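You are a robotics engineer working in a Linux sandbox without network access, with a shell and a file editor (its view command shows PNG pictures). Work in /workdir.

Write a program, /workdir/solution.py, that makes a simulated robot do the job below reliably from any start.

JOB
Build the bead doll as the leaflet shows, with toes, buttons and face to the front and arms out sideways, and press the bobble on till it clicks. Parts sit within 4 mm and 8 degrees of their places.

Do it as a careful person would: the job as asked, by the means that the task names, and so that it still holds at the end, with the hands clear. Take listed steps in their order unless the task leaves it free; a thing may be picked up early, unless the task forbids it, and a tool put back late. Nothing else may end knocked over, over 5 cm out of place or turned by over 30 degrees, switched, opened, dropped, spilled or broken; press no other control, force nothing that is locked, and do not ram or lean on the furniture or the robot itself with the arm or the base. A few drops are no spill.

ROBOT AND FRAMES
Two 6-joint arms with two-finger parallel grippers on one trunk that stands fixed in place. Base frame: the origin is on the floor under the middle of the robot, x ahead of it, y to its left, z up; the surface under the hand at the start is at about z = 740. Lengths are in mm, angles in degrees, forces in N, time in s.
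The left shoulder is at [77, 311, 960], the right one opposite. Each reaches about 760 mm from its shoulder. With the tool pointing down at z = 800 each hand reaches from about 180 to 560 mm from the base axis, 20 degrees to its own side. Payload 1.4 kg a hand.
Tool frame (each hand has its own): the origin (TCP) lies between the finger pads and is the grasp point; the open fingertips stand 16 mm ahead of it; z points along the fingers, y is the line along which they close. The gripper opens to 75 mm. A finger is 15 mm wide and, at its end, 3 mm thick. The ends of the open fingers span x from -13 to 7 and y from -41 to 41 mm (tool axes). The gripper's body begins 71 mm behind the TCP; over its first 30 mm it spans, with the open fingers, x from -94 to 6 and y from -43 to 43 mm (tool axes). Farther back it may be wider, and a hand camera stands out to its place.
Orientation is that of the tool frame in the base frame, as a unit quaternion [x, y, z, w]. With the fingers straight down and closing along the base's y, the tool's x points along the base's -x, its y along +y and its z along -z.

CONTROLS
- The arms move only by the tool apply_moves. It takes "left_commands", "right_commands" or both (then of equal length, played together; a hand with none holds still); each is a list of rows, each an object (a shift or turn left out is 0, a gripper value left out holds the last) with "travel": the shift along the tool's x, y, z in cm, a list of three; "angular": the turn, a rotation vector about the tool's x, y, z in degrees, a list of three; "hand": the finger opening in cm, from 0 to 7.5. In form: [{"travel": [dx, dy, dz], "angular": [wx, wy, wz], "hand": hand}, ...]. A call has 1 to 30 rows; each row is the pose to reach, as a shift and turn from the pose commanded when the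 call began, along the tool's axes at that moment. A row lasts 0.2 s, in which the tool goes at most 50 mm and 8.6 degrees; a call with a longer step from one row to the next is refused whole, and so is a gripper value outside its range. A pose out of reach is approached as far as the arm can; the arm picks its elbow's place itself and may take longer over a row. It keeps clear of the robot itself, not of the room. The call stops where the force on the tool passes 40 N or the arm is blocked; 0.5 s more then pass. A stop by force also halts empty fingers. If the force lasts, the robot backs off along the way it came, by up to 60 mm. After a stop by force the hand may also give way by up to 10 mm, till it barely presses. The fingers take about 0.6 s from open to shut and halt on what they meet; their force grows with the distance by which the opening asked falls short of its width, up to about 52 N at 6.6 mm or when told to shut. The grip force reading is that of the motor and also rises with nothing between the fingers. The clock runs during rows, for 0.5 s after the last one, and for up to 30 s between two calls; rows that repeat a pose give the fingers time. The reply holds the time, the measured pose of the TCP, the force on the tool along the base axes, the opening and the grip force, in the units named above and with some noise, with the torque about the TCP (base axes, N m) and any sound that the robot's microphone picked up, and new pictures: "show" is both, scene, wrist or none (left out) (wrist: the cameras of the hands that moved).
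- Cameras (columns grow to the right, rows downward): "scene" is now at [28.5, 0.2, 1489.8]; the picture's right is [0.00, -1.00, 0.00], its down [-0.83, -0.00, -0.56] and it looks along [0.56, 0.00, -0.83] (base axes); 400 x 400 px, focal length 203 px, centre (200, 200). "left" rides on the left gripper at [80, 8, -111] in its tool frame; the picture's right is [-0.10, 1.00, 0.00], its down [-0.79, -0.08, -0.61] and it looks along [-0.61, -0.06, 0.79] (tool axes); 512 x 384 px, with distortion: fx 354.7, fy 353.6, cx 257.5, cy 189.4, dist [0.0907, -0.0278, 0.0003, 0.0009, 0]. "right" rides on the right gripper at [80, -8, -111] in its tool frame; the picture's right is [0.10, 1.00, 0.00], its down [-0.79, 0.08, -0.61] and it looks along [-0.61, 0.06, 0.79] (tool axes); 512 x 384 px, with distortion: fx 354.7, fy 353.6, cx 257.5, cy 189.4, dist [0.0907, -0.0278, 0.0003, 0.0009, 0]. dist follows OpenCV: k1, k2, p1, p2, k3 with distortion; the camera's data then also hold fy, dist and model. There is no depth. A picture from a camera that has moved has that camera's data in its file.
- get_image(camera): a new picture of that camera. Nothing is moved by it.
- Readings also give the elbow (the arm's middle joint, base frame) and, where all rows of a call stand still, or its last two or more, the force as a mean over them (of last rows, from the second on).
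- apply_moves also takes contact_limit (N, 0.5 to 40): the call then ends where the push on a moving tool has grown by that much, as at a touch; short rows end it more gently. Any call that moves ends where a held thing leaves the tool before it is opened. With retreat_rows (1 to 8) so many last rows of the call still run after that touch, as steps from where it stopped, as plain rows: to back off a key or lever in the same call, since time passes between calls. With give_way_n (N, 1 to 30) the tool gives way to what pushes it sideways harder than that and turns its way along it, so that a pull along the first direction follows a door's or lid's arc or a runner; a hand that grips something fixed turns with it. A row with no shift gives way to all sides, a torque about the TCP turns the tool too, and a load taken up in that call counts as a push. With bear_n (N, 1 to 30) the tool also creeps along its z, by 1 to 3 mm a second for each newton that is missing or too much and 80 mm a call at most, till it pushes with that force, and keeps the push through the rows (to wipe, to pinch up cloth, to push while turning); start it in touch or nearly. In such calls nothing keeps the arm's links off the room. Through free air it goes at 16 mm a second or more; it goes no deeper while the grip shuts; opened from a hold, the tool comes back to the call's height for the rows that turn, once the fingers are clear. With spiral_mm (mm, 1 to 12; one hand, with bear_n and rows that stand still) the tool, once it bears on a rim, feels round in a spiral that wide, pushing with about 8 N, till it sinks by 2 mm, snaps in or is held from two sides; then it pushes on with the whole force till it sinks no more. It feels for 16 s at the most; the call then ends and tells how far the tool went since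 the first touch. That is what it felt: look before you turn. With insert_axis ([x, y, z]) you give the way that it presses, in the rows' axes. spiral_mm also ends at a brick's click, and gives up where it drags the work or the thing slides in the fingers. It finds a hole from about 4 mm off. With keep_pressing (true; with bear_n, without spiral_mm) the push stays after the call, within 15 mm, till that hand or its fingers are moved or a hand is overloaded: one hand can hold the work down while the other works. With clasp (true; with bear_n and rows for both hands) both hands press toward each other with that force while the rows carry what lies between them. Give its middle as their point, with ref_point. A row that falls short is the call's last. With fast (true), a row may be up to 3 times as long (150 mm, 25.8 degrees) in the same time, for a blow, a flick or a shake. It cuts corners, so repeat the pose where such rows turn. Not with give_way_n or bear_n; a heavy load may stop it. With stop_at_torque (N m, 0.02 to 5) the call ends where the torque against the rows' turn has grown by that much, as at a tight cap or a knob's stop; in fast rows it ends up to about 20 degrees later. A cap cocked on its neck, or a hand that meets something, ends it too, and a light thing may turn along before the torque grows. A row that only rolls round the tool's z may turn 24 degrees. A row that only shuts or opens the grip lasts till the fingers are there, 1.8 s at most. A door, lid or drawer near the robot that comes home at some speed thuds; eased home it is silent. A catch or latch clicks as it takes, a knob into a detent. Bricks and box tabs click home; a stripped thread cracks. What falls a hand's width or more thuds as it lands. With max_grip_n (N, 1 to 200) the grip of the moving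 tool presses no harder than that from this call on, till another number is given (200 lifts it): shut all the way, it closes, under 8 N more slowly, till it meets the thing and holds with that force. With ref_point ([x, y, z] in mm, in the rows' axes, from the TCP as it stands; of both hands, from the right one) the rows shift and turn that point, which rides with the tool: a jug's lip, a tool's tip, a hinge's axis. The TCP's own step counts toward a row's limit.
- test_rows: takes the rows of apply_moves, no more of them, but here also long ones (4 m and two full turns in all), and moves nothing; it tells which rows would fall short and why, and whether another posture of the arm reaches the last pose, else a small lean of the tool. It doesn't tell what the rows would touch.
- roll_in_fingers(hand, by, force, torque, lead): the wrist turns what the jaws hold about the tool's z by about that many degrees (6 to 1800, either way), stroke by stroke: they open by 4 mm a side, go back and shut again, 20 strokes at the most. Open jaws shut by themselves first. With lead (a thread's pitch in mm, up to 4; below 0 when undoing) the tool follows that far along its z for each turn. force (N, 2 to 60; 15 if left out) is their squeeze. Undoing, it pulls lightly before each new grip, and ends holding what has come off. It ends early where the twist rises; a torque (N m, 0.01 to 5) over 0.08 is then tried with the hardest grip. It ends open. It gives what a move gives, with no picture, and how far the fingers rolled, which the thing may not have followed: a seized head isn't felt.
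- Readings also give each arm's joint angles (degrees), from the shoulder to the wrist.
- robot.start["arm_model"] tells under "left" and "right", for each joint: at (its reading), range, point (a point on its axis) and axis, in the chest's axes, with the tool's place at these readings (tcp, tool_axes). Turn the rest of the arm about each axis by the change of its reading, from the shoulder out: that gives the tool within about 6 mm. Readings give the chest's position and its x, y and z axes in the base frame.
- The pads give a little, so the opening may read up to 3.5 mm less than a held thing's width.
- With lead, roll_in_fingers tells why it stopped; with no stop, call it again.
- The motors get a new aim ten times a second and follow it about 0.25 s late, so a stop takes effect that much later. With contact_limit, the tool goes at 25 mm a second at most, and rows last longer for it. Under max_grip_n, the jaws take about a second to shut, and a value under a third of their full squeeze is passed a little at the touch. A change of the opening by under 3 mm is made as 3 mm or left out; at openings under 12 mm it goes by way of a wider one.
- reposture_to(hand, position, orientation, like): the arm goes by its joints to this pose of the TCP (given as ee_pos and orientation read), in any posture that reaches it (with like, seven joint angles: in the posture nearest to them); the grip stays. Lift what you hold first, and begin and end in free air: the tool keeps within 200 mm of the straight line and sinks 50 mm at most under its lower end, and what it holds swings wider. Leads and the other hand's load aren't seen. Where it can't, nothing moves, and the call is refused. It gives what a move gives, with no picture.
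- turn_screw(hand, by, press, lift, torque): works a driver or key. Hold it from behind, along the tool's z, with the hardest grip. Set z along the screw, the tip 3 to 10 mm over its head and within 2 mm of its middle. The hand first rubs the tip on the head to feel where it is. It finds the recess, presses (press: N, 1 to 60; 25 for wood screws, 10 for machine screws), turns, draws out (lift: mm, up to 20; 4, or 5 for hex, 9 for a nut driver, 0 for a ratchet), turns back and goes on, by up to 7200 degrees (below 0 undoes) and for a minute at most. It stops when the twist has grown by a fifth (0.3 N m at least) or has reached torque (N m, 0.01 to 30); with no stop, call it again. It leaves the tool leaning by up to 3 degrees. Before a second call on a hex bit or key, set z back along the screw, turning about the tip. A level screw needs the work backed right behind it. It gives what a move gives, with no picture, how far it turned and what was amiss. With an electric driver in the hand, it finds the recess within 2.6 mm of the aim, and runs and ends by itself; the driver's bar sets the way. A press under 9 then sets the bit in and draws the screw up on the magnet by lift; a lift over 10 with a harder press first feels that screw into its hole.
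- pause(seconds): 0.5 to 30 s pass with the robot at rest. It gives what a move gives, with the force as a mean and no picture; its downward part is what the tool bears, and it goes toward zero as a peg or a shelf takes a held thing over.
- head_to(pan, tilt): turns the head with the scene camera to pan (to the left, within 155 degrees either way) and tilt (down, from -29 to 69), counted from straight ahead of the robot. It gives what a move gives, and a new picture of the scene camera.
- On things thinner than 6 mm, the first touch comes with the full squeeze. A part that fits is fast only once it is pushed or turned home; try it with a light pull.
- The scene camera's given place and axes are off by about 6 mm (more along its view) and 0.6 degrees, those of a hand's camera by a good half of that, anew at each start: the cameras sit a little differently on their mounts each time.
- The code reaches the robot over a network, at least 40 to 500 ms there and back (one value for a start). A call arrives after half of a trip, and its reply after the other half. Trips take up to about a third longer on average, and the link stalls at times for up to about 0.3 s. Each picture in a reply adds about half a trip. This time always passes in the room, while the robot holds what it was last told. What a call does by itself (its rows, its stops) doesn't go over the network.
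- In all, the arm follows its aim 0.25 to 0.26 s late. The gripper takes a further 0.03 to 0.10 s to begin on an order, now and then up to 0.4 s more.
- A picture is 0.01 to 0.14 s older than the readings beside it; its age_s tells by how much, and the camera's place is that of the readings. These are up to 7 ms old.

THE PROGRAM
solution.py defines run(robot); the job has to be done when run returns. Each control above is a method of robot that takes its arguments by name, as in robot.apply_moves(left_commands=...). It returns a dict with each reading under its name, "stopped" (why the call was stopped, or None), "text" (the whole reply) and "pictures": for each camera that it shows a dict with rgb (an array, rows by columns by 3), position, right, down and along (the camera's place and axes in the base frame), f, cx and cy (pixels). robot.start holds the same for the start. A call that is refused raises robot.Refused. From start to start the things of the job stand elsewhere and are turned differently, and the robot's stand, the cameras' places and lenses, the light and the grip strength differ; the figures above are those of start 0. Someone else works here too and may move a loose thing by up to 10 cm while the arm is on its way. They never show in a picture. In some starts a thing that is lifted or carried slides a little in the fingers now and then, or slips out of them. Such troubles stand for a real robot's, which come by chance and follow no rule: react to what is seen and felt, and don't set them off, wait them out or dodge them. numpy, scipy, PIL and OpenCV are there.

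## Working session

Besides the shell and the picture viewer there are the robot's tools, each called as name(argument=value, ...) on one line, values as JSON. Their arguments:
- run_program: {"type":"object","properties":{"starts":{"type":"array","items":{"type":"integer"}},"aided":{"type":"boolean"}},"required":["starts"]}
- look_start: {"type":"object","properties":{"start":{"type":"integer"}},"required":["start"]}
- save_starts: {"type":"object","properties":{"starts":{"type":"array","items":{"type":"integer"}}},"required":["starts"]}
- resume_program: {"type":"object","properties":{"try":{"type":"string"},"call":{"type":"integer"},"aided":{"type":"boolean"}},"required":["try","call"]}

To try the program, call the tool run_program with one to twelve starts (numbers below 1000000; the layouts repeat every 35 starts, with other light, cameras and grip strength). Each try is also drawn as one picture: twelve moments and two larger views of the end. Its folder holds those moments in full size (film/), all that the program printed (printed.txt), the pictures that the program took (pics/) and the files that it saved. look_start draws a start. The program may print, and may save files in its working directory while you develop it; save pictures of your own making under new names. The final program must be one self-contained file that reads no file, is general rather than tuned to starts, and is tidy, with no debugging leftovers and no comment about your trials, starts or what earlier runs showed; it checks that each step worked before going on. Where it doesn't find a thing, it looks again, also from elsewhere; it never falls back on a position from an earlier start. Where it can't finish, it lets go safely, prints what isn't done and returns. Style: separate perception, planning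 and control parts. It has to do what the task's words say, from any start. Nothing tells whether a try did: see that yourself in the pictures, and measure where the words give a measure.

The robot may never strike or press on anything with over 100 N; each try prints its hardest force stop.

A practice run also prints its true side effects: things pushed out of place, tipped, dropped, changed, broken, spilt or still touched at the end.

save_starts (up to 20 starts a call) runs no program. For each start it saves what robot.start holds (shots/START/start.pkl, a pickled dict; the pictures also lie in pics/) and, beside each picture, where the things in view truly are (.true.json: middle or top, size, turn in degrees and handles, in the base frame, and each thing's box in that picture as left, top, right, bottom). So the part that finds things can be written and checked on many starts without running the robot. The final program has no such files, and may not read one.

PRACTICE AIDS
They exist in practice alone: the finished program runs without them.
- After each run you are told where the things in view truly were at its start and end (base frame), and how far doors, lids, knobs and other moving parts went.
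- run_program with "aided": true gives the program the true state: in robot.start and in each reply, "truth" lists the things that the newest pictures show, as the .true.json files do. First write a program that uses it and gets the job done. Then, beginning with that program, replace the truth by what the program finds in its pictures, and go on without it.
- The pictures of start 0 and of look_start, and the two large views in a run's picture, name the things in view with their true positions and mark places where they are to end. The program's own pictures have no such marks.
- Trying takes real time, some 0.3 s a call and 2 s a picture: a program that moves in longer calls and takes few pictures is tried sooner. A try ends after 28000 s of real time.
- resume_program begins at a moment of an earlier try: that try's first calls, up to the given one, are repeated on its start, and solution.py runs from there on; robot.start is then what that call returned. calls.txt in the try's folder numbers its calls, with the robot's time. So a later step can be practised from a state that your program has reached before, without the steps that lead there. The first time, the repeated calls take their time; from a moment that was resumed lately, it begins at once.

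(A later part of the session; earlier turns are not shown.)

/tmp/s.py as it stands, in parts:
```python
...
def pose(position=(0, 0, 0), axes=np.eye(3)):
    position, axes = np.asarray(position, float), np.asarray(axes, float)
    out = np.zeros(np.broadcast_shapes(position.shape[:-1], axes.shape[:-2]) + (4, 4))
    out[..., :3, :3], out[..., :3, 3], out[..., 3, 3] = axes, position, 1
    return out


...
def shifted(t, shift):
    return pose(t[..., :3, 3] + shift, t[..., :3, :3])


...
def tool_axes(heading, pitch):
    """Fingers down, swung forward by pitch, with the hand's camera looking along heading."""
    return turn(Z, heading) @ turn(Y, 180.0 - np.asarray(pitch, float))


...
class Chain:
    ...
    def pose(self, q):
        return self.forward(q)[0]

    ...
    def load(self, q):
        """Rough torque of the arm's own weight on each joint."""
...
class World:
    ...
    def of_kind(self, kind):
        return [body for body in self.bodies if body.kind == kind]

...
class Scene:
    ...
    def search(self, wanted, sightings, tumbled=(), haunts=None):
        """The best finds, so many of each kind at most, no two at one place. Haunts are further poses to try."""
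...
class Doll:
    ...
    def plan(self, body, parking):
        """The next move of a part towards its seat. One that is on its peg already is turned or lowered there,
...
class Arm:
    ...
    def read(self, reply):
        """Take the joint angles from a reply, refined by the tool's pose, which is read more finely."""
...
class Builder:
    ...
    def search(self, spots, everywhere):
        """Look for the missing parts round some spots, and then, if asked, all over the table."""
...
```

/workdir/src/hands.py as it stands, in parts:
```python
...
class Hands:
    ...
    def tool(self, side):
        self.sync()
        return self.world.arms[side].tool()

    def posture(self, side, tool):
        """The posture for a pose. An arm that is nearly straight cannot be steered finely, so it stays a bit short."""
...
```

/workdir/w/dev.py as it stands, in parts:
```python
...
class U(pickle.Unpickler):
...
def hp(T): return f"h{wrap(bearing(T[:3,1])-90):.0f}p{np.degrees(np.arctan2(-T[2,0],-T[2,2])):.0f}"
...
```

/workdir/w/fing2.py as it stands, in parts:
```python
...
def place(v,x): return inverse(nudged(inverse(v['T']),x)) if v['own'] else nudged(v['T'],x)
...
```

```bash
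cd /workdir; python - <<'E'
import glob,re,numpy as np
for f in sorted(glob.glob('/workdir/runs/03[035]*/log.txt')):
    L=open(f).read().split('\n')
    for i,l in enumerate(L):
        m=re.match(r'\[\d+\] plan (\w+) est \[([^\]]*)\]',l)
        if m and 'inhand' not in l:
            p=np.array(m[2].split(),float)
            if p[2]>850 or (m[1]=='shoe' and p[2]>750):
                nxt=[x for x in L[i+1:i+120] if re.search(r'\] (released|trouble)',x)][:1]
                g=lambda s: re.sub(r'\[[ \d.,-]{10,}\]','',s)[:135]
                print(f.split('/')[-2],g(l),'\n      ->',g(nxt[0]) if nxt else '')
E
```

```text
030_start0 [1033] plan head est  y61.2 t0.3 unfaced | true  y110 t180 | left w38 h1p40>h-66p40 cost 1.4 drop 0.0 to  
      -> [1067] released head est  y-10.9 t0.9 unfaced | true  y43 t180 | plinth est  y-86.4 true  y-86 t0
030_start0 [1075] plan head est  y-11.1 t0.3 unfaced | true  y43 t180 | left w38 h-61p40>h6p40 cost 8.9 drop 0.0 to  
      -> [1112] released head est  y56.8 t0.3 unfaced | true  y109 t180 | plinth est  y-86.4 true  y-86 t0
030_start0 [1120] plan head est  y56.5 t0.5 unfaced | true  y109 t180 | left w38 h-84p45>h6p45 cost 8.9 drop 0.0 to  
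      -> [1157] released head est  y149.8 t0.5 unfaced | true  y-157 t180 | plinth est  y-86.3 true  y-86 t0
030_start0 [1165] plan head est  y149.0 t0.4 unfaced | true  y-157 t180 | left w38 h-1p45>h-70p45 cost 8.9 drop 0.0 to  
      -> [1197] released head est  y76.8 t0.7 unfaced | true  y134 t180 | plinth est  y-86.3 true  y-86 t0
030_start14 [1162] plan wig est  y-116.1 t0.4 | true  y-115 t0 None 
      -> 
030_start14 [1162] plan wig est  y-116.1 t0.4 | true  y-115 t0 None 
      -> 
030_start14 [1162] plan wig est  y-116.1 t0.4 | true  y-115 t0 None 
      -> 
030_start14 [1162] plan wig est  y-116.1 t0.4 | true  y-115 t0 None 
      -> 
030_start17 [1180] plan bobble est  y23.0 t0.4 | true  y-18 t5 | left w19.4 h-37p40>h-37p40 cost 3.2 drop 0.0 to  
      -> [1206] released bobble est  y23.0 t0.1 | true  y-18 t0 | plinth est  y-106.9 true  y-107 t0
030_start24 [799] plan head est  y-44.6 t0.8 | true  y-43 t0 | left w38 h-35p30>h-39p30 cost 1.3 drop 0.0 to  
      -> [826] released head est  y-50.1 t0.4 | true  y-49 t0 | plinth est  y-49.2 true  y-49 t0
030_start31 [716] plan arm est  y-51.2 t3.5 | true  y-50 t5 | right w8.4 h109p65>h105p61 cost 4.0 drop 0.0 to  
      -> [740] released arm est  y-53.0 t3.2 | true  y-50 t5 | plinth est  y-55.2 true  y-55 t0
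030_start31 [743] plan arm est  y-50.8 t3.5 | true  y-50 t5 | right w8.4 h109p65>h105p61 cost 4.0 drop 0.0 to  
      -> [772] released arm est  y-53.4 t3.2 | true  y-51 t3 | plinth est  y-55.4 true  y-55 t0
030_start6 [855] plan head est  y-48.7 t0.6 | true  y-46 t0 | left w38 h-19p30>h-24p30 cost 1.3 drop 0.0 to  
      -> [879] released head est  y-53.3 t0.1 | true  y-53 t0 | plinth est  y-53.7 true  y-54 t0
033_start13 [141] plan shoe est  y170.9 t23.3 | true  y175 t0 | left w20.4 h90p-33>h-129p-10 cost 3.9 drop 0.0 to  
      -> [146] trouble  the shoe is not as it was
033_start13 [152] plan shoe est  y171.1 t23.3 | true  y175 t0 | left w20.4 h90p-33>h-129p-10 cost 6.9 drop 0.0 to  
      -> [157] trouble  the shoe is not as it was
033_start13 [163] plan shoe est  y171.3 t23.3 | true  y175 t0 | left w20.4 h90p-33>h-129p-10 cost 9.9 drop 0.0 to  
      -> [168] trouble  the shoe is not as it was
033_start13 [174] plan shoe est  y171.6 t23.3 | true  y175 t0 | left w20.4 h-90p33>h10p10 cost 10.2 drop 0.0 to  
      -> [179] trouble  the shoe is not as it was
033_start27 [909] plan wig est  y-60.5 t0.4 | true  y-62 t0 | right w45.8 h29p45>h36p45 cost 2.2 drop 0.0 to  
      -> [938] released wig est  y-54.2 t0.6 | true  y-55 t0 | plinth est  y-53.6 true  y-54 t0
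033_start30 [680] plan bodice est  y-70.5 t0.9 | true  y-71 t0 | left w30.8 h-50p44>h-59p45 cost 1.2 drop 0.0 to  
      -> [709] released bodice est  y-78.4 t0.7 | true  y-79 t0 | plinth est  y-78.5 true  y-79 t0
033_start30 [829] plan arm est  y-90.7 t4.5 | true  y-83 t5 | right w8.4 h89p53>h101p48 cost 3.2 drop 0.0 to  
      -> [860] released arm est  y-77.0 t3.4 | true  y-76 t3 | plinth est  y-78.8 true  y-79 t0
033_start34 [1083] plan shoe est  y-82.8 t1.1 | true  y-82 t0 None 
      -> [1239] trouble  the wig does not go onto its peg
033_start34 [1083] plan shoe est  y-82.8 t1.1 | true  y-82 t0 None 
      -> [1239] trouble  the wig does not go onto its peg
033_start34 [1083] plan shoe est  y-82.8 t1.1 | true  y-82 t0 None 
      -> [1239] trouble  the wig does not go onto its peg
033_start34 [1083] plan shoe est  y-82.8 t1.1 | true  y-82 t0 None 
      -> [1239] trouble  the wig does not go onto its peg
033_start34 [1281] plan bodice est  y-73.6 t0.5 | true  y-73 t0 None 
      -> [1342] released wig est  y-61.7 t0.0 | true  y-60 t0 | plinth est  y-88.1 true  y-84 t0
033_start34 [1281] plan bodice est  y-73.6 t0.5 | true  y-73 t0 None 
      -> [1342] released wig est  y-61.7 t0.0 | true  y-60 t0 | plinth est  y-88.1 true  y-84 t0
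033_start34 [1281] plan bodice est  y-73.6 t0.5 | true  y-73 t0 None 
      -> [1342] released wig est  y-61.7 t0.0 | true  y-60 t0 | plinth est  y-88.1 true  y-84 t0
033_start34 [1281] plan bodice est  y-73.6 t0.5 | true  y-73 t0 None 
      -> [1342] released wig est  y-61.7 t0.0 | true  y-60 t0 | plinth est  y-88.1 true  y-84 t0
033_start34 [1281] plan head est  y-61.2 t0.6 | true  y-62 t0 None 
      -> [1342] released wig est  y-61.7 t0.0 | true  y-60 t0 | plinth est  y-88.1 true  y-84 t0
033_start34 [1281] plan wig est  y-83.5 t0.5 | true  y-83 t0 | right w45.8 h26p50>h50p50 cost 2.9 drop 0.0 to  
      -> [1342] released wig est  y-61.7 t0.0 | true  y-60 t0 | plinth est  y-88.1 true  y-84 t0
033_start34 [1342] plan head est  y-61.6 t0.5 | true  y-62 t0 | left w38 h-22p40>h-48p40 cost 1.4 drop 0.0 to  
      -> [1355] trouble  the left hand is held up
033_start34 [1361] plan head est  y-61.6 t0.5 | true  y-62 t0 | right w38 h48p45>h22p45 cost 1.5 drop 0.0 to  
      -> [1393] released head est  y-87.2 t0.2 | true  y-86 t0 | plinth est  y-88.1 true  y-84 t0
033_start34 [1564] plan arm est  y-80.3 t3.7 | true  y79 t4 | right w8.4 h90p50>h83p46 cost 3.3 drop 0.0 to  
      -> [1585] trouble  the fingers did not close round the arm
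033_start34 [1587] plan arm est  y-80.3 t3.8 | true  y19 t5 | right w8.4 h90p85>h83p81 cost 4.4 drop 0.0 to  
      -> [1603] trouble  the fingers did not close round the arm
033_start34 [1607] plan arm est  y-80.2 t3.7 | true  y19 t5 | right w8.4 h60p66>h53p64 cost 7.5 drop 0.0 to  
      -> [1621] trouble  the fingers did not close round the arm
033_start34 [1625] plan arm est  y-73.0 t2.7 | true  y19 t5 | right w8.4 h97p53>h83p51 cost 12.2 drop 0.0 to  
      -> [1627] trouble  the arm is not as it was
033_start4 [978] plan arm est  y-60.0 t4.1 | true  y-65 t5 | right w8.4 h90p64>h96p62 cost 5.0 drop 0.0 to  
      -> [1008] released arm est  y-52.5 t3.3 | true  y-52 t3 | plinth est  y-54.6 true  y-54 t0
033_start4 [1011] plan arm est  y139.7 t4.3 | true  y135 t5 | left w19.2 h-40p44>h-55p40 cost 2.2 drop 0.0 to  
      -> [1035] released arm est  y126.9 t2.6 | true  y133 t5 | plinth est  y-54.5 true  y-54 t0
033_start4 [1038] plan arm est  y131.1 t2.9 | true  y133 t5 | left w19.2 h-49p43>h-54p40 cost 1.7 drop 0.0 to  
      -> [1062] released arm est  y125.2 t2.7 | true  y133 t5 | plinth est  y-54.7 true  y-54 t0
033_start4 [1185] plan arm est  y133.4 t3.9 | true  y133 t5 | left w8.4 h-47p50>h-56p46 cost 3.0 drop 0.0 to  
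      -> [1216] released arm est  y119.2 t2.7 | true  y121 t5 | plinth est  y-55.2 true  y-54 t0
033_start4 [1219] plan arm est  y-66.1 t3.7 | true  y-58 t5 | right w8.4 h94p75>h105p71 cost 4.6 drop 0.0 to  
      -> [1256] trouble  the right hand is held up
033_start5 [732] plan arm est  y-49.9 t4.2 | true  y-50 t5 | right w8.4 h100p66>h93p62 cost 5.3 drop 0.0 to  
      -> [773] released arm est  y-56.5 t3.3 | true  y-57 t5 | plinth est  y-57.0 true  y-57 t0
035_start115 [92] plan shoe est  y-59.0 t0.7 | true  y-60 t0 | right w20.4 h51p51>h56p50 cost 4.4 drop 0.0 to  
      -> [114] released shoe est  y-54.0 t0.7 | true  y-54 t0 | plinth est  y-53.8 true  y-54 t0
035_start115 [182] plan shoe est  y-58.5 t0.7 | true  y-59 t0 | right w20.4 h31p55>h36p55 cost 3.6 drop 0.0 to  
      -> [203] released shoe est  y-54.8 t0.7 | true  y-55 t0 | plinth est  y-53.9 true  y-54 t0
035_start117 [636] plan arm est  y-63.7 t4.0 | true  y-68 t4 | right w19.2 h106p54>h102p50 cost 2.4 drop 0.0 to  
      -> [678] released arm est  y-68.8 t2.6 | true  y-68 t5 | plinth est  y-68.5 true  y-68 t0
035_start127 [658] plan bodice est  y-67.1 t0.4 | true  y-68 t0 | left w30.8 h-67p45>h-72p45 cost 1.3 drop 0.0 to  
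      -> [683] released bodice est  y-71.3 t0.1 | true  y-71 t0 | plinth est  y-72.3 true  y-72 t0
035_start127 [687] plan arm est  y98.8 t3.0 | true  y100 t4 | left w19.2 h-71p43>h-62p40 cost 2.0 drop 0.0 to  
      -> [717] released arm est  y107.5 t2.6 | true  y108 t5 | plinth est  y-72.3 true  y-72 t0
035_start128 [739] plan arm est  y178.6 t3.1 | true  y167 t5 | left w19.2 h-11p43>h-25p40 cost 2.0 drop 0.0 to  
      -> [768] released arm est  y163.2 t1.9 | true  y162 t5 | plinth est  y-14.9 true  y165 t0
```

```bash
cd /workdir; export OMP_NUM_THREADS=1 OPENBLAS_NUM_THREADS=1; cat solution.py; cat > w/far3.py <<'E'
import sys; sys.path.insert(0,'/workdir/w'); sys.path.insert(0,'/workdir/src')
import dev; from dev import *
class RR: pass
dev.R=RR()
B=U(open('/workdir/runs/035_start119/none_302.pkl','rb')).load()
W=B.world
b=[b for b in W.of_kind('stocking') if not b.mounted][0]
m=B.doll.plan(b,B.hands.parking); print(m and (m.cost,m.grasp.side,hp(b.place@m.grasp.grip),(b.place@m.grasp.grip@pose(PAD))[:3,3]))
T=pose(b.place[:3,3]+Z*33,tool_axes(-10,57.5))@pose(-PAD)
t=time.time()
for dx in (-8,-2,0,2,4,8):
    try: q=B.hands.posture('left',shifted(T,X*dx)); print(dx,q,W.arms['left'].tool(q)[:3,3]-shifted(T,X*dx)[:3,3])
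    except Trouble as e: print(dx,e)
print(time.time()-t)
E
python w/far3.py
```

```text
import sys; sys.path.insert(0,'/workdir/w')
import dev
def run(robot): dev.run(robot, {})
(np.float64(23.730799151920348), 'left', 'h-1p58', array([758. , 209.1, 773.4]))
-8 [ 7.3 80.  37.8  7.4 88.6  2.4] [-0.  -0.1  0. ]
-2 [ 7.2 83.6 30.5 11.2 88.5  2.4] [-0.  -0.1  0. ]
0 [ 7.2 84.2 29.3 11.8 88.5  2.4] [-1.2  0.1  0. ]
2 [ 7.1 84.2 29.3 11.7 88.5  2.4] [-3.2  0.4  0. ]
4 [ 7.1 84.1 29.4 11.7 88.4  2.4] [-5.2  0.6  0. ]
8 a pose is out of the left arm's reach
0.01169443130493164
```

run_program(starts=[154,141,149,157,160,171,173,168,164,151,153,140], aided=true)

```text
start 154: the program ran to its end; ended at 2463 s after 1301 calls; force stops 0; side effects: none; picture: runs/036_start154/film.png
truly, at the start (base frame, mm): doll plinth middle [501.0, 29.0, 783.0], turned -102.0 degrees; doll shoe middle [453.0, 255.0, 747.0], turned 109.0 degrees; striped doll stocking middle [441.0, -115.0, 758.0], turned -107.0 degrees; doll shoe middle [311.0, -5.0, 747.0], turned -124.0 degrees; doll skirt middle [644.0, 131.0, 827.0], turned -52.0 degrees; doll flounce middle [301.0, -95.0, 747.0], turned 39.0 degrees; doll sash middle [323.0, 128.0, 744.0], turned -20.0 degrees; doll bodice middle [412.0, 117.0, 758.0], turned 80.0 degrees; doll arm middle [609.0, -109.0, 780.0], turned -117.0 degrees; doll arm middle [639.0, -49.0, 780.0], turned 63.0 degrees; doll ruff middle [541.0, 250.0, 744.0], turned -143.0 degrees; doll head middle [475.0, 188.0, 756.0], turned 89.0 degrees; doll wig middle [611.0, 291.0, 757.0], turned 174.0 degrees; doll hat middle [530.0, -194.0, 748.0], turned -114.0 degrees; hat bobble middle [342.0, -171.0, 749.0], turned -78.0 degrees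; pink kit box right lid wing middle [624.0, 427.0, 741.0], turned to 0.0 degrees (shut 90.0, open 0.0)
truly, at the end (base frame, mm): doll plinth middle [501.0, 29.0, 783.0], turned -102.0 degrees; doll skirt middle [501.0, 30.0, 894.0], turned -102.0 degrees; doll flounce middle [501.0, 30.0, 854.0], turned 109.0 degrees; doll sash middle [501.0, 30.0, 866.0], turned -62.0 degrees; doll bodice middle [501.0, 30.0, 888.0], turned -100.0 degrees; doll arm middle [507.0, 63.0, 879.0], turned 81.0 degrees; doll ruff middle [501.0, 30.0, 910.0], turned -165.0 degrees; doll head middle [500.0, 30.0, 931.0], turned -103.0 degrees; doll wig middle [501.0, 30.0, 937.0], turned -102.0 degrees; doll hat middle [500.0, 30.0, 962.0], turned -66.0 degrees; hat bobble middle [501.0, 30.0, 981.0], turned -50.0 degrees
truly, parts that move: pink kit box right lid wing turns from 90 (shut) to 0 (open) degrees: 0 at the start, 0 to 0 on the way, 0 at the end; pink kit box right back ear turns from 90 (shut) to 0 (open) degrees: 0 at the start, 0 to 0 on the way, 0 at the end; pink kit box lid flap turns from 90 (shut) to 0 (open) degrees: 0 at the start, 0 to 0 on the way, 0 at the end; pink kit box left lid wing turns from 90 (shut) to 0 (open) degrees: 0 at the start, 0 to 0 on the way, 0 at the end; pink kit box lid turns from 90 (shut) to 0 (open) degrees: 0 at the start, 0 to 0 on the way, 0 at the end; pink kit box back wall turns from 90 (shut) to 0 (open) degrees: -0 at the start, -0 to -0 on the way, -0 at the end
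undone []

start 141: the program ran to its end; ended at 2236 s after 1113 calls; force stops 0; side effects: none; picture: runs/036_start141/film.png
truly, at the start (base frame, mm): doll plinth middle [504.0, 31.0, 783.0], turned -101.0 degrees; doll shoe middle [313.0, -101.0, 747.0], turned -42.0 degrees; doll shoe middle [376.0, -37.0, 747.0], turned -99.0 degrees; striped doll stocking middle [411.0, 95.0, 758.0], turned -59.0 degrees; doll skirt middle [570.0, 158.0, 827.0], turned 20.0 degrees; doll flounce middle [549.0, -112.0, 747.0], turned -99.0 degrees; doll sash middle [360.0, 63.0, 744.0], turned -166.0 degrees; doll bodice middle [400.0, -208.0, 758.0], turned -180.0 degrees; doll arm middle [554.0, -109.0, 762.0], turned -32.0 degrees; doll arm middle [653.0, 1.0, 780.0], turned 92.0 degrees; doll ruff middle [355.0, 148.0, 744.0], turned 58.0 degrees; doll head middle [422.0, 192.0, 756.0], turned -77.0 degrees; doll wig middle [456.0, 347.0, 757.0], turned 15.0 degrees; doll hat middle [425.0, -115.0, 748.0], turned 45.0 degrees; hat bobble middle [356.0, -125.0, 749.0], turned 129.0 degrees; fabric box middle [593.0, -440.0, 765.0], turned -99.0 degrees
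truly, at the end (base frame, mm): doll plinth middle [504.0, 31.0, 783.0], turned -101.0 degrees; doll skirt middle [504.0, 31.0, 894.0], turned 78.0 degrees; doll flounce middle [504.0, 30.0, 854.0], turned -75.0 degrees; doll sash middle [504.0, 30.0, 866.0], turned -90.0 degrees; doll bodice middle [504.0, 31.0, 888.0], turned -105.0 degrees; doll arm middle [496.0, -2.0, 879.0], turned -101.0 degrees; doll arm middle [512.0, 63.0, 879.0], turned 78.0 degrees; doll ruff middle [504.0, 31.0, 910.0], turned 35.0 degrees; doll head middle [504.0, 31.0, 931.0], turned -102.0 degrees; doll wig middle [505.0, 31.0, 937.0], turned -103.0 degrees; doll hat middle [504.0, 31.0, 962.0], turned 116.0 degrees; hat bobble middle [504.0, 31.0, 981.0], turned 160.0 degrees
truly, parts that move: pink kit box right lid wing turns from 90 (shut) to 0 (open) degrees: 0 at the start, 0 to 0 on the way, 0 at the end; pink kit box right back ear turns from 90 (shut) to 0 (open) degrees: 0 at the start, 0 to 0 on the way, 0 at the end; pink kit box lid flap turns from 90 (shut) to 0 (open) degrees: 0 at the start, 0 to 0 on the way, 0 at the end; pink kit box lid turns from 90 (shut) to 0 (open) degrees: 0 at the start, 0 to 0 on the way, 0 at the end
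undone []

start 149: the program ran to its end; ended at 2088 s after 1080 calls; force stops 0; side effects: none; picture: runs/036_start149/film.png
truly, at the start (base frame, mm): doll plinth middle [463.0, 26.0, 783.0], turned -56.0 degrees; doll shoe middle [236.0, 71.0, 747.0], turned 13.0 degrees; striped doll stocking middle [585.0, -117.0, 758.0], turned -108.0 degrees; doll shoe middle [323.0, 46.0, 747.0], turned 66.0 degrees; striped doll stocking middle [264.0, -59.0, 758.0], turned 140.0 degrees; doll skirt middle [445.0, 157.0, 827.0], turned -78.0 degrees; doll flounce middle [510.0, -119.0, 747.0], turned -75.0 degrees; doll sash middle [495.0, 269.0, 744.0], turned -89.0 degrees; doll bodice middle [405.0, -206.0, 758.0], turned 106.0 degrees; doll arm middle [561.0, -50.0, 748.0], turned -106.0 degrees; doll arm middle [563.0, 114.0, 780.0], turned 125.0 degrees; doll ruff middle [324.0, 174.0, 744.0], turned -156.0 degrees; doll head middle [337.0, -76.0, 756.0], turned 73.0 degrees; doll wig middle [392.0, 261.0, 757.0], turned -69.0 degrees; doll hat middle [444.0, -296.0, 748.0], turned 45.0 degrees; hat bobble middle [514.0, -234.0, 749.0], turned 120.0 degrees
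truly, at the end (base frame, mm): doll plinth middle [463.0, 26.0, 783.0], turned -56.0 degrees; doll shoe middle [464.0, 8.0, 763.0], turned -57.0 degrees; striped doll stocking middle [455.0, 39.0, 789.0], turned -102.0 degrees; doll shoe middle [447.0, 33.0, 763.0], turned -56.0 degrees; striped doll stocking middle [471.0, 14.0, 789.0], turned -166.0 degrees; doll skirt middle [463.0, 26.0, 894.0], turned -56.0 degrees; doll flounce middle [463.0, 26.0, 854.0], turned -24.0 degrees; doll sash middle [463.0, 26.0, 866.0], turned -156.0 degrees; doll bodice middle [463.0, 26.0, 888.0], turned -56.0 degrees; doll arm middle [482.0, -1.0, 879.0], turned -55.0 degrees; doll arm middle [444.0, 54.0, 879.0], turned 124.0 degrees; doll ruff middle [463.0, 26.0, 910.0], turned -128.0 degrees; doll head middle [463.0, 26.0, 931.0], turned -56.0 degrees; doll wig middle [464.0, 26.0, 937.0], turned -57.0 degrees; doll hat middle [463.0, 25.0, 962.0], turned 99.0 degrees; hat bobble middle [463.0, 26.0, 981.0], turned -142.0 degrees
truly, parts that move: pink kit box lid flap turns from 90 (shut) to 0 (open) degrees: 0 at the start, 0 to 0 on the way, 0 at the end; pink kit box back wall turns from 90 (shut) to 0 (open) degrees: -0 at the start, -0 to -0 on the way, -0 at the end; pink kit box right lid wing turns from 90 (shut) to 0 (open) degrees: 0 at the start, 0 to 0 on the way, 0 at the end; pink kit box lid turns from 90 (shut) to 0 (open) degrees: 0 at the start, 0 to 0 on the way, 0 at the end; pink kit box right back ear turns from 90 (shut) to 0 (open) degrees: 0 at the start, 0 to 0 on the way, 0 at the end; pink kit box right side turns from 90 (shut) to 0 (open) degrees: -0 at the start, -0 to -0 on the way, -0 at the end
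undone []

start 157: the program ran to its end; ended at 2378 s after 1164 calls; force stops 0; side effects: none; picture: runs/036_start157/film.png
truly, at the start (base frame, mm): doll plinth middle [508.0, 93.0, 783.0], turned -107.0 degrees; doll shoe middle [718.0, 278.0, 747.0], turned -164.0 degrees; doll shoe middle [447.0, 206.0, 747.0], turned -97.0 degrees; striped doll stocking middle [337.0, 100.0, 758.0], turned 60.0 degrees; doll skirt middle [623.0, 294.0, 827.0], turned 121.0 degrees; doll flounce middle [475.0, -64.0, 747.0], turned 113.0 degrees; doll bodice middle [435.0, -149.0, 758.0], turned -10.0 degrees; doll arm middle [615.0, 8.0, 780.0], turned -110.0 degrees; doll arm middle [638.0, 71.0, 780.0], turned 70.0 degrees; doll ruff middle [466.0, 298.0, 744.0], turned 47.0 degrees; doll head middle [326.0, 219.0, 756.0], turned -39.0 degrees; doll wig middle [389.0, 257.0, 757.0], turned -65.0 degrees; doll hat middle [352.0, -86.0, 748.0], turned -122.0 degrees; hat bobble middle [296.0, -122.0, 749.0], turned -35.0 degrees; arm rest middle [626.0, 39.0, 773.0], turned -110.0 degrees
truly, at the end (base frame, mm): doll plinth middle [508.0, 93.0, 783.0], turned -107.0 degrees; doll skirt middle [508.0, 94.0, 894.0], turned 72.0 degrees; doll flounce middle [508.0, 93.0, 854.0], turned 139.0 degrees; doll sash middle [508.0, 93.0, 866.0], turned -62.0 degrees; doll bodice middle [508.0, 94.0, 888.0], turned -107.0 degrees; doll arm middle [499.0, 61.0, 879.0], turned -103.0 degrees; doll arm middle [518.0, 126.0, 879.0], turned 74.0 degrees; doll ruff middle [509.0, 94.0, 910.0], turned -87.0 degrees; doll head middle [508.0, 94.0, 931.0], turned -107.0 degrees; doll wig middle [508.0, 94.0, 937.0], turned -107.0 degrees; doll hat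 middle [508.0, 94.0, 962.0], turned -49.0 degrees; hat bobble middle [508.0, 94.0, 981.0], turned -5.0 degrees
truly, parts that move: pink kit box right lid wing turns from 90 (shut) to 0 (open) degrees: 0 at the start, 0 to 0 on the way, 0 at the end; pink kit box lid flap turns from 90 (shut) to 0 (open) degrees: 0 at the start, 0 to 0 on the way, 0 at the end; pink kit box lid turns from 90 (shut) to 0 (open) degrees: 0 at the start, 0 to 0 on the way, 0 at the end; pink kit box left lid wing turns from 90 (shut) to 0 (open) degrees: 0 at the start, 0 to 0 on the way, 0 at the end; pink kit box right back ear turns from 90 (shut) to 0 (open) degrees: 0 at the start, 0 to 0 on the way, 0 at the end; pink kit box back wall turns from 90 (shut) to 0 (open) degrees: -0 at the start, -0 to -0 on the way, -0 at the end
undone []

start 160: the program ran to its end; ended at 2136 s after 1081 calls; force stops 0; side effects: none; picture: runs/036_start160/film.png
truly, at the start (base frame, mm): doll plinth middle [458.0, 31.0, 783.0], turned -68.0 degrees; doll shoe middle [344.0, 86.0, 747.0], turned -60.0 degrees; striped doll stocking middle [335.0, -9.0, 758.0], turned 97.0 degrees; doll shoe middle [400.0, -219.0, 747.0], turned -107.0 degrees; striped doll stocking middle [337.0, 290.0, 758.0], turned 163.0 degrees; doll skirt middle [446.0, 163.0, 827.0], turned -52.0 degrees; doll flounce middle [379.0, -148.0, 747.0], turned 49.0 degrees; doll sash middle [228.0, 103.0, 744.0], turned 15.0 degrees; doll bodice middle [516.0, -109.0, 758.0], turned -79.0 degrees; doll arm middle [590.0, 5.0, 748.0], turned 72.0 degrees; doll arm middle [559.0, 173.0, 780.0], turned 115.0 degrees; doll ruff middle [319.0, 209.0, 744.0], turned -37.0 degrees; doll head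 middle [242.0, 179.0, 756.0], turned 166.0 degrees; doll wig middle [404.0, 330.0, 757.0], turned -118.0 degrees; doll hat middle [595.0, -77.0, 748.0], turned -52.0 degrees; hat bobble middle [539.0, -178.0, 749.0], turned -73.0 degrees
truly, at the end (base frame, mm): doll plinth middle [457.0, 30.0, 783.0], turned -67.0 degrees; doll skirt middle [457.0, 30.0, 894.0], turned -67.0 degrees; doll flounce middle [457.0, 30.0, 854.0], turned 50.0 degrees; doll sash middle [457.0, 30.0, 866.0], turned -93.0 degrees; doll bodice middle [457.0, 30.0, 888.0], turned -64.0 degrees; doll arm middle [443.0, 61.0, 879.0], turned 112.0 degrees; doll ruff middle [457.0, 31.0, 910.0], turned -41.0 degrees; doll head middle [456.0, 30.0, 931.0], turned -67.0 degrees; doll wig middle [457.0, 31.0, 937.0], turned -68.0 degrees; doll hat middle [456.0, 30.0, 962.0], turned -20.0 degrees; hat bobble middle [457.0, 30.0, 981.0], turned -43.0 degrees; pink kit box right lid wing middle [240.0, 443.0, 741.0], turned to 0.0 degrees (shut 90.0, open 0.0); pink kit box right back ear middle [173.0, 517.0, 741.0], turned to 0.0 degrees (shut 90.0, open 0.0); pink kit box lid middle [311.0, 498.0, 741.0], turned to 0.0 degrees (shut 90.0, open 0.0); pink kit box back wall middle [255.0, 575.0, 741.0], turned to -0.0 degrees (shut 90.0, open 0.0); pink kit box lid flap middle [364.0, 425.0, 741.0], turned to 0.0 degrees (shut 90.0, open 0.0)
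truly, parts that move: pink kit box right lid wing turns from 90 (shut) to 0 (open) degrees: 0 at the start, 0 to 0 on the way, 0 at the end; pink kit box lid flap turns from 90 (shut) to 0 (open) degrees: 0 at the start, 0 to 0 on the way, 0 at the end; pink kit box lid turns from 90 (shut) to 0 (open) degrees: 0 at the start, 0 to 0 on the way, 0 at the end; pink kit box right back ear turns from 90 (shut) to 0 (open) degrees: 0 at the start, 0 to 0 on the way, 0 at the end; pink kit box back wall turns from 90 (shut) to 0 (open) degrees: -0 at the start, -0 to -0 on the way, -0 at the end; pink kit box left lid wing turns from 90 (shut) to 0 (open) degrees: 0 at the start, 0 to 0 on the way, 0 at the end; pink kit box right side turns from 90 (shut) to 0 (open) degrees: -0 at the start, -0 to -0 on the way, -0 at the end
undone []

start 171: the program ran to its end; ended at 1402 s after 653 calls; force stops 0; side effects: none; picture: runs/036_start171/film.png
truly, at the start (base frame, mm): doll plinth middle [459.0, 75.0, 783.0], turned -55.0 degrees; doll shoe middle [395.0, 340.0, 747.0], turned 83.0 degrees; striped doll stocking middle [249.0, 39.0, 758.0], turned -31.0 degrees; doll shoe middle [432.0, -77.0, 747.0], turned -49.0 degrees; striped doll stocking middle [268.0, -32.0, 758.0], turned -105.0 degrees; doll skirt middle [272.0, 132.0, 827.0], turned -157.0 degrees; doll flounce middle [567.0, 9.0, 747.0], turned -54.0 degrees; doll sash middle [253.0, 224.0, 744.0], turned 142.0 degrees; doll bodice middle [380.0, -182.0, 758.0], turned -177.0 degrees; doll arm middle [570.0, -23.0, 748.0], turned -51.0 degrees; doll ruff middle [335.0, 336.0, 744.0], turned -174.0 degrees; doll head middle [327.0, -6.0, 756.0], turned -53.0 degrees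; doll wig middle [320.0, 245.0, 757.0], turned 171.0 degrees; doll hat middle [577.0, -92.0, 748.0], turned -159.0 degrees; hat bobble middle [468.0, -134.0, 749.0], turned 150.0 degrees; arm rest middle [498.0, 191.0, 773.0], turned -34.0 degrees
truly, at the end (base frame, mm): doll plinth middle [459.0, 75.0, 783.0], turned -55.0 degrees; doll skirt middle [459.0, 75.0, 894.0], turned 125.0 degrees; doll flounce middle [459.0, 74.0, 854.0], turned 13.0 degrees; doll sash middle [459.0, 75.0, 866.0], turned 115.0 degrees; doll bodice middle [468.0, -177.0, 755.0], turned 60.0 degrees; doll arm middle [471.0, 210.0, 780.0], turned 146.0 degrees; doll ruff middle [335.0, 336.0, 744.0], turned -174.0 degrees; doll head middle [327.0, -6.0, 756.0], turned -53.0 degrees; doll wig middle [320.0, 245.0, 757.0], turned 171.0 degrees; doll hat middle [577.0, -92.0, 748.0], turned -159.0 degrees; pink kit box right lid wing middle [240.0, 443.0, 741.0], turned to 0.0 degrees (shut 90.0, open 0.0); pink kit box right back ear middle [173.0, 517.0, 741.0], turned to 0.0 degrees (shut 90.0, open 0.0); pink kit box lid middle [311.0, 498.0, 741.0], turned to 0.0 degrees (shut 90.0, open 0.0); pink kit box back wall middle [255.0, 575.0, 741.0], turned to -0.0 degrees (shut 90.0, open 0.0); pink kit box lid flap middle [364.0, 425.0, 741.0], turned to 0.0 degrees (shut 90.0, open 0.0); pink kit box left lid wing middle [385.0, 549.0, 741.0], turned to 0.0 degrees (shut 90.0, open 0.0)
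truly, parts that move: pink kit box right lid wing turns from 90 (shut) to 0 (open) degrees: 0 at the start, 0 to 0 on the way, 0 at the end; pink kit box lid flap turns from 90 (shut) to 0 (open) degrees: 0 at the start, 0 to 0 on the way, 0 at the end; pink kit box right back ear turns from 90 (shut) to 0 (open) degrees: 0 at the start, 0 to 0 on the way, 0 at the end; pink kit box lid turns from 90 (shut) to 0 (open) degrees: 0 at the start, 0 to 0 on the way, 0 at the end; pink kit box back wall turns from 90 (shut) to 0 (open) degrees: -0 at the start, -0 to -0 on the way, -0 at the end; pink kit box left lid wing turns from 90 (shut) to 0 (open) degrees: 0 at the start, 0 to 0 on the way, 0 at the end
Giving up: no way was found to move the bodice.
undone ['bodice', 'arm', 'ruff', 'head', 'wig', 'hat', 'bobble']

start 173: the program ran to its end; ended at 1858 s after 952 calls; force stops 0; side effects: none; picture: runs/036_start173/film.png
truly, at the start (base frame, mm): doll plinth middle [363.0, 176.0, 783.0], turned -54.0 degrees; doll shoe middle [294.0, -82.0, 747.0], turned 9.0 degrees; doll shoe middle [205.0, 66.0, 747.0], turned 43.0 degrees; doll skirt middle [176.0, 360.0, 827.0], turned 2.0 degrees; doll flounce middle [467.0, 109.0, 747.0], turned -54.0 degrees; doll sash middle [282.0, 442.0, 744.0], turned -102.0 degrees; doll bodice middle [419.0, 21.0, 758.0], turned -141.0 degrees; doll arm middle [470.0, 118.0, 762.0], turned -6.0 degrees; doll arm middle [451.0, 292.0, 780.0], turned 111.0 degrees; doll ruff middle [198.0, 190.0, 744.0], turned -99.0 degrees; doll head middle [338.0, 29.0, 756.0], turned 56.0 degrees; doll wig middle [314.0, 336.0, 757.0], turned -92.0 degrees; doll hat middle [552.0, 83.0, 748.0], turned -55.0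 degrees; hat bobble middle [278.0, 3.0, 749.0], turned 136.0 degrees; arm rest middle [463.0, 260.0, 773.0], turned -69.0 degrees; bead doll leaflet middle [629.0, 369.0, 873.0], turned -54.0 degrees
truly, at the end (base frame, mm): doll plinth middle [363.0, 176.0, 783.0], turned -54.0 degrees; doll skirt middle [363.0, 176.0, 894.0], turned -56.0 degrees; doll flounce middle [363.0, 176.0, 854.0], turned -57.0 degrees; doll sash middle [363.0, 176.0, 866.0], turned 93.0 degrees; doll bodice middle [364.0, 176.0, 888.0], turned -54.0 degrees; doll arm middle [383.0, 148.0, 879.0], turned -53.0 degrees; doll arm middle [344.0, 203.0, 879.0], turned 124.0 degrees; doll ruff middle [363.0, 176.0, 910.0], turned -45.0 degrees; doll head middle [363.0, 176.0, 931.0], turned -55.0 degrees; doll wig middle [363.0, 176.0, 937.0], turned -55.0 degrees; doll hat middle [363.0, 176.0, 962.0], turned -104.0 degrees; hat bobble middle [363.0, 176.0, 981.0], turned -137.0 degrees; pink kit box lid flap middle [263.0, 525.0, 741.0], turned to 0.0 degrees (shut 90.0, open 0.0); pink kit box lid middle [210.0, 598.0, 741.0], turned to 0.0 degrees (shut 90.0, open 0.0); pink kit box left lid wing middle [285.0, 649.0, 741.0], turned to 0.0 degrees (shut 90.0, open 0.0); arm rest middle [463.0, 260.0, 773.0], turned -69.0 degrees
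truly, parts that move: pink kit box lid flap turns from 90 (shut) to 0 (open) degrees: 0 at the start, 0 to 0 on the way, 0 at the end; pink kit box right lid wing turns from 90 (shut) to 0 (open) degrees: 0 at the start, 0 to 0 on the way, 0 at the end; pink kit box lid turns from 90 (shut) to 0 (open) degrees: 0 at the start, 0 to 0 on the way, 0 at the end; pink kit box left lid wing turns from 90 (shut) to 0 (open) degrees: 0 at the start, 0 to 0 on the way, 0 at the end
undone []

start 168: the program ran to its end; ended at 1421 s after 633 calls; force stops 0; side effects: bd arm1 is still touched; picture: runs/036_start168/film.png
truly, at the start (base frame, mm): doll plinth middle [484.0, 85.0, 783.0], turned -39.0 degrees; striped doll stocking middle [535.0, -9.0, 758.0], turned -65.0 degrees; doll shoe middle [417.0, -39.0, 747.0], turned 91.0 degrees; striped doll stocking middle [274.0, -166.0, 758.0], turned -17.0 degrees; doll skirt middle [370.0, 160.0, 827.0], turned 129.0 degrees; doll flounce middle [378.0, -217.0, 747.0], turned -116.0 degrees; doll sash middle [444.0, 204.0, 744.0], turned -149.0 degrees; doll bodice middle [374.0, -107.0, 758.0], turned -107.0 degrees; doll arm middle [596.0, -88.0, 780.0], turned -135.0 degrees; doll arm middle [643.0, -41.0, 780.0], turned 45.0 degrees; doll ruff middle [310.0, -49.0, 744.0], turned 78.0 degrees; doll head middle [635.0, 84.0, 756.0], turned -142.0 degrees; doll wig middle [609.0, 171.0, 757.0], turned 80.0 degrees; doll hat middle [558.0, -193.0, 748.0], turned -114.0 degrees; hat bobble middle [483.0, -59.0, 749.0], turned 146.0 degrees; arm rest middle [620.0, -64.0, 773.0], turned -135.0 degrees
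truly, at the end (base frame, mm): doll plinth middle [484.0, 86.0, 783.0], turned -39.0 degrees; doll skirt middle [484.0, 86.0, 894.0], turned 141.0 degrees; doll flounce middle [483.0, 86.0, 854.0], turned -98.0 degrees; doll sash middle [483.0, 86.0, 866.0], turned 132.0 degrees; doll bodice middle [484.0, 86.0, 889.0], turned -97.0 degrees; doll arm middle [596.0, -88.0, 780.0], turned -134.0 degrees; doll arm middle [248.0, -460.0, 1011.0], turned -148.0 degrees; doll ruff middle [310.0, -49.0, 744.0], turned 78.0 degrees; doll head middle [635.0, 84.0, 756.0], turned -142.0 degrees; doll wig middle [609.0, 171.0, 757.0], turned 80.0 degrees; doll hat middle [558.0, -193.0, 748.0], turned -114.0 degrees
truly, parts that move: pink kit box right lid wing turns from 90 (shut) to 0 (open) degrees: 0 at the start, 0 to 0 on the way, 0 at the end; pink kit box lid flap turns from 90 (shut) to 0 (open) degrees: 0 at the start, 0 to 0 on the way, 0 at the end; pink kit box lid turns from 90 (shut) to 0 (open) degrees: 0 at the start, 0 to 0 on the way, 0 at the end; pink kit box right back ear turns from 90 (shut) to 0 (open) degrees: 0 at the start, 0 to 0 on the way, 0 at the end; pink kit box left lid wing turns from 90 (shut) to 0 (open) degrees: 0 at the start, 0 to 0 on the way, 0 at the end; pink kit box back wall turns from 90 (shut) to 0 (open) degrees: -0 at the start, -0 to -0 on the way, -0 at the end
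Giving up: there is no way to put the arm aside.
While tidying up: there is no way to put the arm aside.
undone ['bodice', 'arm', 'ruff', 'head', 'wig', 'hat', 'bobble']

start 164: the program ran to its end; ended at 2458 s after 1175 calls; force stops 0; side effects: none; picture: runs/036_start164/film.png
truly, at the start (base frame, mm): doll plinth middle [462.0, 74.0, 783.0], turned -49.0 degrees; doll shoe middle [251.0, 243.0, 747.0], turned 159.0 degrees; striped doll stocking middle [313.0, 37.0, 758.0], turned 0.0 degrees; doll shoe middle [334.0, -16.0, 747.0], turned -102.0 degrees; striped doll stocking middle [388.0, -121.0, 758.0], turned -176.0 degrees; doll skirt middle [416.0, 236.0, 827.0], turned -2.0 degrees; doll flounce middle [329.0, 124.0, 747.0], turned 6.0 degrees; doll sash middle [221.0, 48.0, 744.0], turned -153.0 degrees; doll bodice middle [403.0, -181.0, 758.0], turned -61.0 degrees; doll arm middle [593.0, 91.0, 780.0], turned -72.0 degrees; doll arm middle [572.0, 154.0, 780.0], turned 108.0 degrees; doll ruff middle [320.0, 303.0, 744.0], turned 58.0 degrees; doll head middle [194.0, 130.0, 756.0], turned -90.0 degrees; doll wig middle [429.0, 347.0, 757.0], turned 37.0 degrees; doll hat middle [572.0, -127.0, 748.0], turned 110.0 degrees; hat bobble middle [498.0, -194.0, 749.0], turned 48.0 degrees
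truly, at the end (base frame, mm): doll plinth middle [462.0, 74.0, 783.0], turned -49.0 degrees; doll skirt middle [461.0, 74.0, 894.0], turned -50.0 degrees; doll flounce middle [461.0, 73.0, 854.0], turned -42.0 degrees; doll sash middle [462.0, 73.0, 866.0], turned 102.0 degrees; doll bodice middle [462.0, 74.0, 888.0], turned -47.0 degrees; doll arm middle [439.0, 99.0, 879.0], turned 128.0 degrees; doll ruff middle [461.0, 74.0, 910.0], turned -41.0 degrees; doll head middle [461.0, 74.0, 931.0], turned -49.0 degrees; doll wig middle [462.0, 74.0, 937.0], turned -49.0 degrees; doll hat middle [461.0, 73.0, 962.0], turned 160.0 degrees; hat bobble middle [461.0, 74.0, 981.0], turned 91.0 degrees; pink kit box right lid wing middle [240.0, 443.0, 741.0], turned to 0.0 degrees (shut 90.0, open 0.0); pink kit box right back ear middle [173.0, 517.0, 741.0], turned to 0.0 degrees (shut 90.0, open 0.0); pink kit box lid middle [311.0, 498.0, 741.0], turned to 0.0 degrees (shut 90.0, open 0.0); pink kit box back wall middle [255.0, 575.0, 741.0], turned to -0.0 degrees (shut 90.0, open 0.0); pink kit box lid flap middle [364.0, 425.0, 741.0], turned to 0.0 degrees (shut 90.0, open 0.0)
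truly, parts that move: pink kit box right lid wing turns from 90 (shut) to 0 (open) degrees: 0 at the start, 0 to 0 on the way, 0 at the end; pink kit box lid flap turns from 90 (shut) to 0 (open) degrees: 0 at the start, 0 to 0 on the way, 0 at the end; pink kit box lid turns from 90 (shut) to 0 (open) degrees: 0 at the start, 0 to 0 on the way, 0 at the end; pink kit box right back ear turns from 90 (shut) to 0 (open) degrees: 0 at the start, 0 to 0 on the way, 0 at the end; pink kit box back wall turns from 90 (shut) to 0 (open) degrees: -0 at the start, -0 to -0 on the way, -0 at the end; pink kit box left lid wing turns from 90 (shut) to 0 (open) degrees: 0 at the start, 0 to 0 on the way, 0 at the end
undone []

start 151: the program ran to its end; ended at 2290 s after 1108 calls; force stops 0; side effects: none; picture: runs/036_start151/film.png
truly, at the start (base frame, mm): doll plinth middle [504.0, -7.0, 783.0], turned -98.0 degrees; doll shoe middle [376.0, 146.0, 747.0], turned -179.0 degrees; striped doll stocking middle [401.0, -57.0, 758.0], turned -106.0 degrees; doll shoe middle [347.0, 75.0, 747.0], turned 180.0 degrees; striped doll stocking middle [349.0, -42.0, 758.0], turned 8.0 degrees; doll skirt middle [613.0, 233.0, 827.0], turned -155.0 degrees; doll flounce middle [523.0, -143.0, 747.0], turned -100.0 degrees; doll sash middle [520.0, 302.0, 744.0], turned 53.0 degrees; doll bodice middle [373.0, -111.0, 758.0], turned 109.0 degrees; doll arm middle [659.0, -56.0, 780.0], turned -80.0 degrees; doll arm middle [647.0, 10.0, 780.0], turned 100.0 degrees; doll ruff middle [429.0, 104.0, 744.0], turned -14.0 degrees; doll head middle [428.0, 216.0, 756.0], turned 136.0 degrees; doll wig middle [536.0, 170.0, 757.0], turned -112.0 degrees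; doll hat middle [452.0, -227.0, 748.0], turned -116.0 degrees; hat bobble middle [325.0, -156.0, 749.0], turned -149.0 degrees
truly, at the end (base frame, mm): doll plinth middle [504.0, -7.0, 783.0], turned -98.0 degrees; doll skirt middle [504.0, -7.0, 894.0], turned -97.0 degrees; doll flounce middle [504.0, -8.0, 854.0], turned -113.0 degrees; doll sash middle [504.0, -7.0, 866.0], turned -2.0 degrees; doll bodice middle [505.0, -7.0, 888.0], turned -100.0 degrees; doll arm middle [511.0, 26.0, 879.0], turned 79.0 degrees; doll ruff middle [504.0, -7.0, 910.0], turned -37.0 degrees; doll head middle [504.0, -7.0, 931.0], turned -99.0 degrees; doll wig middle [505.0, -7.0, 937.0], turned -100.0 degrees; doll hat middle [504.0, -7.0, 962.0], turned -83.0 degrees; hat bobble middle [504.0, -7.0, 981.0], turned -108.0 degrees
truly, parts that move: pink kit box lid flap turns from 90 (shut) to 0 (open) degrees: 0 at the start, 0 to 0 on the way, 0 at the end; pink kit box right lid wing turns from 90 (shut) to 0 (open) degrees: 0 at the start, 0 to 0 on the way, 0 at the end; pink kit box lid turns from 90 (shut) to 0 (open) degrees: 0 at the start, 0 to 0 on the way, 0 at the end; pink kit box right back ear turns from 90 (shut) to 0 (open) degrees: 0 at the start, 0 to 0 on the way, 0 at the end; pink kit box left lid wing turns from 90 (shut) to 0 (open) degrees: 0 at the start, 0 to 0 on the way, 0 at the end
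undone []

start 153: the program ran to its end; ended at 2441 s after 1247 calls; force stops 0; side effects: none; picture: runs/036_start153/film.png
truly, at the start (base frame, mm): doll plinth middle [462.0, 66.0, 783.0], turned -49.0 degrees; doll shoe middle [580.0, -15.0, 747.0], turned 174.0 degrees; striped doll stocking middle [565.0, -122.0, 758.0], turned -172.0 degrees; doll shoe middle [328.0, -74.0, 747.0], turned -103.0 degrees; striped doll stocking middle [319.0, 143.0, 758.0], turned -112.0 degrees; doll skirt middle [395.0, 205.0, 827.0], turned -5.0 degrees; doll flounce middle [508.0, -60.0, 747.0], turned -109.0 degrees; doll bodice middle [433.0, -182.0, 758.0], turned 112.0 degrees; doll arm middle [543.0, 155.0, 780.0], turned -78.0 degrees; doll arm middle [529.0, 221.0, 780.0], turned 102.0 degrees; doll ruff middle [332.0, 82.0, 744.0], turned -110.0 degrees; doll head middle [334.0, 5.0, 756.0], turned 72.0 degrees; doll wig middle [425.0, 302.0, 757.0], turned -151.0 degrees; doll hat middle [409.0, -93.0, 748.0], turned 151.0 degrees; hat bobble middle [508.0, -135.0, 749.0], turned 169.0 degrees; arm rest middle [536.0, 188.0, 773.0], turned -78.0 degrees
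truly, at the end (base frame, mm): doll plinth middle [462.0, 66.0, 783.0], turned -49.0 degrees; doll skirt middle [462.0, 66.0, 894.0], turned -49.0 degrees; doll flounce middle [462.0, 66.0, 854.0], turned -108.0 degrees; doll sash middle [462.0, 66.0, 866.0], turned 92.0 degrees; doll bodice middle [462.0, 66.0, 888.0], turned -48.0 degrees; doll arm middle [439.0, 91.0, 879.0], turned 130.0 degrees; doll ruff middle [462.0, 66.0, 910.0], turned -34.0 degrees; doll head middle [462.0, 66.0, 931.0], turned -51.0 degrees; doll wig middle [463.0, 66.0, 937.0], turned -51.0 degrees; doll hat middle [461.0, 66.0, 962.0], turned 128.0 degrees; hat bobble middle [462.0, 66.0, 981.0], turned -159.0 degrees; pink kit box right lid wing middle [240.0, 443.0, 741.0], turned to 0.0 degrees (shut 90.0, open 0.0); pink kit box right back ear middle [173.0, 517.0, 741.0], turned to 0.0 degrees (shut 90.0, open 0.0); pink kit box lid middle [311.0, 498.0, 741.0], turned to 0.0 degrees (shut 90.0, open 0.0); pink kit box back wall middle [255.0, 575.0, 741.0], turned to -0.0 degrees (shut 90.0, open 0.0); pink kit box lid flap middle [364.0, 425.0, 741.0], turned to 0.0 degrees (shut 90.0, open 0.0)
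truly, parts that move: pink kit box right lid wing turns from 90 (shut) to 0 (open) degrees: 0 at the start, 0 to 0 on the way, 0 at the end; pink kit box lid flap turns from 90 (shut) to 0 (open) degrees: 0 at the start, 0 to 0 on the way, 0 at the end; pink kit box lid turns from 90 (shut) to 0 (open) degrees: 0 at the start, 0 to 0 on the way, 0 at the end; pink kit box back wall turns from 90 (shut) to 0 (open) degrees: -0 at the start, -0 to -0 on the way, -0 at the end; pink kit box right back ear turns from 90 (shut) to 0 (open) degrees: 0 at the start, 0 to 0 on the way, 0 at the end; pink kit box right side turns from 90 (shut) to 0 (open) degrees: -0 at the start, -0 to -0 on the way, -0 at the end; pink kit box left lid wing turns from 90 (shut) to 0 (open) degrees: 0 at the start, 0 to 0 on the way, 0 at the end; pink kit box left side turns from 90 (shut) to 0 (open) degrees: -0 at the start, -0 to -0 on the way, -0 at the end
undone []

start 140: the program ran to its end; ended at 2181 s after 1106 calls; force stops 0; side effects: none; picture: runs/036_start140/film.png
truly, at the start (base frame, mm): doll plinth middle [508.0, 14.0, 783.0], turned -86.0 degrees; doll shoe middle [478.0, 336.0, 747.0], turned -161.0 degrees; striped doll stocking middle [338.0, -204.0, 758.0], turned -163.0 degrees; doll shoe middle [487.0, 186.0, 747.0], turned -176.0 degrees; doll skirt middle [419.0, 223.0, 827.0], turned -131.0 degrees; doll flounce middle [461.0, -139.0, 747.0], turned 150.0 degrees; doll sash middle [525.0, 303.0, 744.0], turned 126.0 degrees; doll bodice middle [314.0, 17.0, 758.0], turned 44.0 degrees; doll arm middle [580.0, -97.0, 780.0], turned -130.0 degrees; doll arm middle [623.0, -46.0, 780.0], turned 50.0 degrees; doll ruff middle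 [371.0, 103.0, 744.0], turned 137.0 degrees; doll head middle [450.0, 138.0, 756.0], turned 136.0 degrees; doll wig middle [569.0, 135.0, 757.0], turned -118.0 degrees; doll hat middle [553.0, -197.0, 748.0], turned -103.0 degrees; hat bobble middle [409.0, -55.0, 749.0], turned -104.0 degrees; pink kit box right lid wing middle [624.0, 427.0, 741.0], turned to 0.0 degrees (shut 90.0, open 0.0)
truly, at the end (base frame, mm): doll plinth middle [508.0, 14.0, 783.0], turned -86.0 degrees; doll skirt middle [508.0, 13.0, 894.0], turned -86.0 degrees; doll flounce middle [508.0, 14.0, 854.0], turned 173.0 degrees; doll sash middle [508.0, 14.0, 866.0], turned 70.0 degrees; doll bodice middle [507.0, 13.0, 888.0], turned -87.0 degrees; doll arm middle [506.0, 47.0, 879.0], turned 92.0 degrees; doll ruff middle [508.0, 13.0, 910.0], turned -169.0 degrees; doll head middle [507.0, 13.0, 931.0], turned -86.0 degrees; doll wig middle [508.0, 13.0, 937.0], turned -86.0 degrees; doll hat middle [507.0, 13.0, 962.0], turned -78.0 degrees; hat bobble middle [508.0, 13.0, 981.0], turned -70.0 degrees
truly, parts that move: pink kit box right lid wing turns from 90 (shut) to 0 (open) degrees: 0 at the start, 0 to 0 on the way, 0 at the end; pink kit box lid flap turns from 90 (shut) to 0 (open) degrees: 0 at the start, 0 to 0 on the way, 0 at the end; pink kit box lid turns from 90 (shut) to 0 (open) degrees: 0 at the start, 0 to 0 on the way, 0 at the end; pink kit box left lid wing turns from 90 (shut) to 0 (open) degrees: 0 at the start, 0 to 0 on the way, 0 at the end; pink kit box right back ear turns from 90 (shut) to 0 (open) degrees: 0 at the start, 0 to 0 on the way, 0 at the end; pink kit box back wall turns from 90 (shut) to 0 (open) degrees: -0 at the start, -0 to -0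 on the way, -0 at the end; pink kit box right side turns from 90 (shut) to 0 (open) degrees: -0 at the start, -0 to -0 on the way, -0 at the end; pink kit box left back ear turns from 90 (shut) to 0 (open) degrees: 0 at the start, 0 to 0 on the way, 0 at the end
undone []
```

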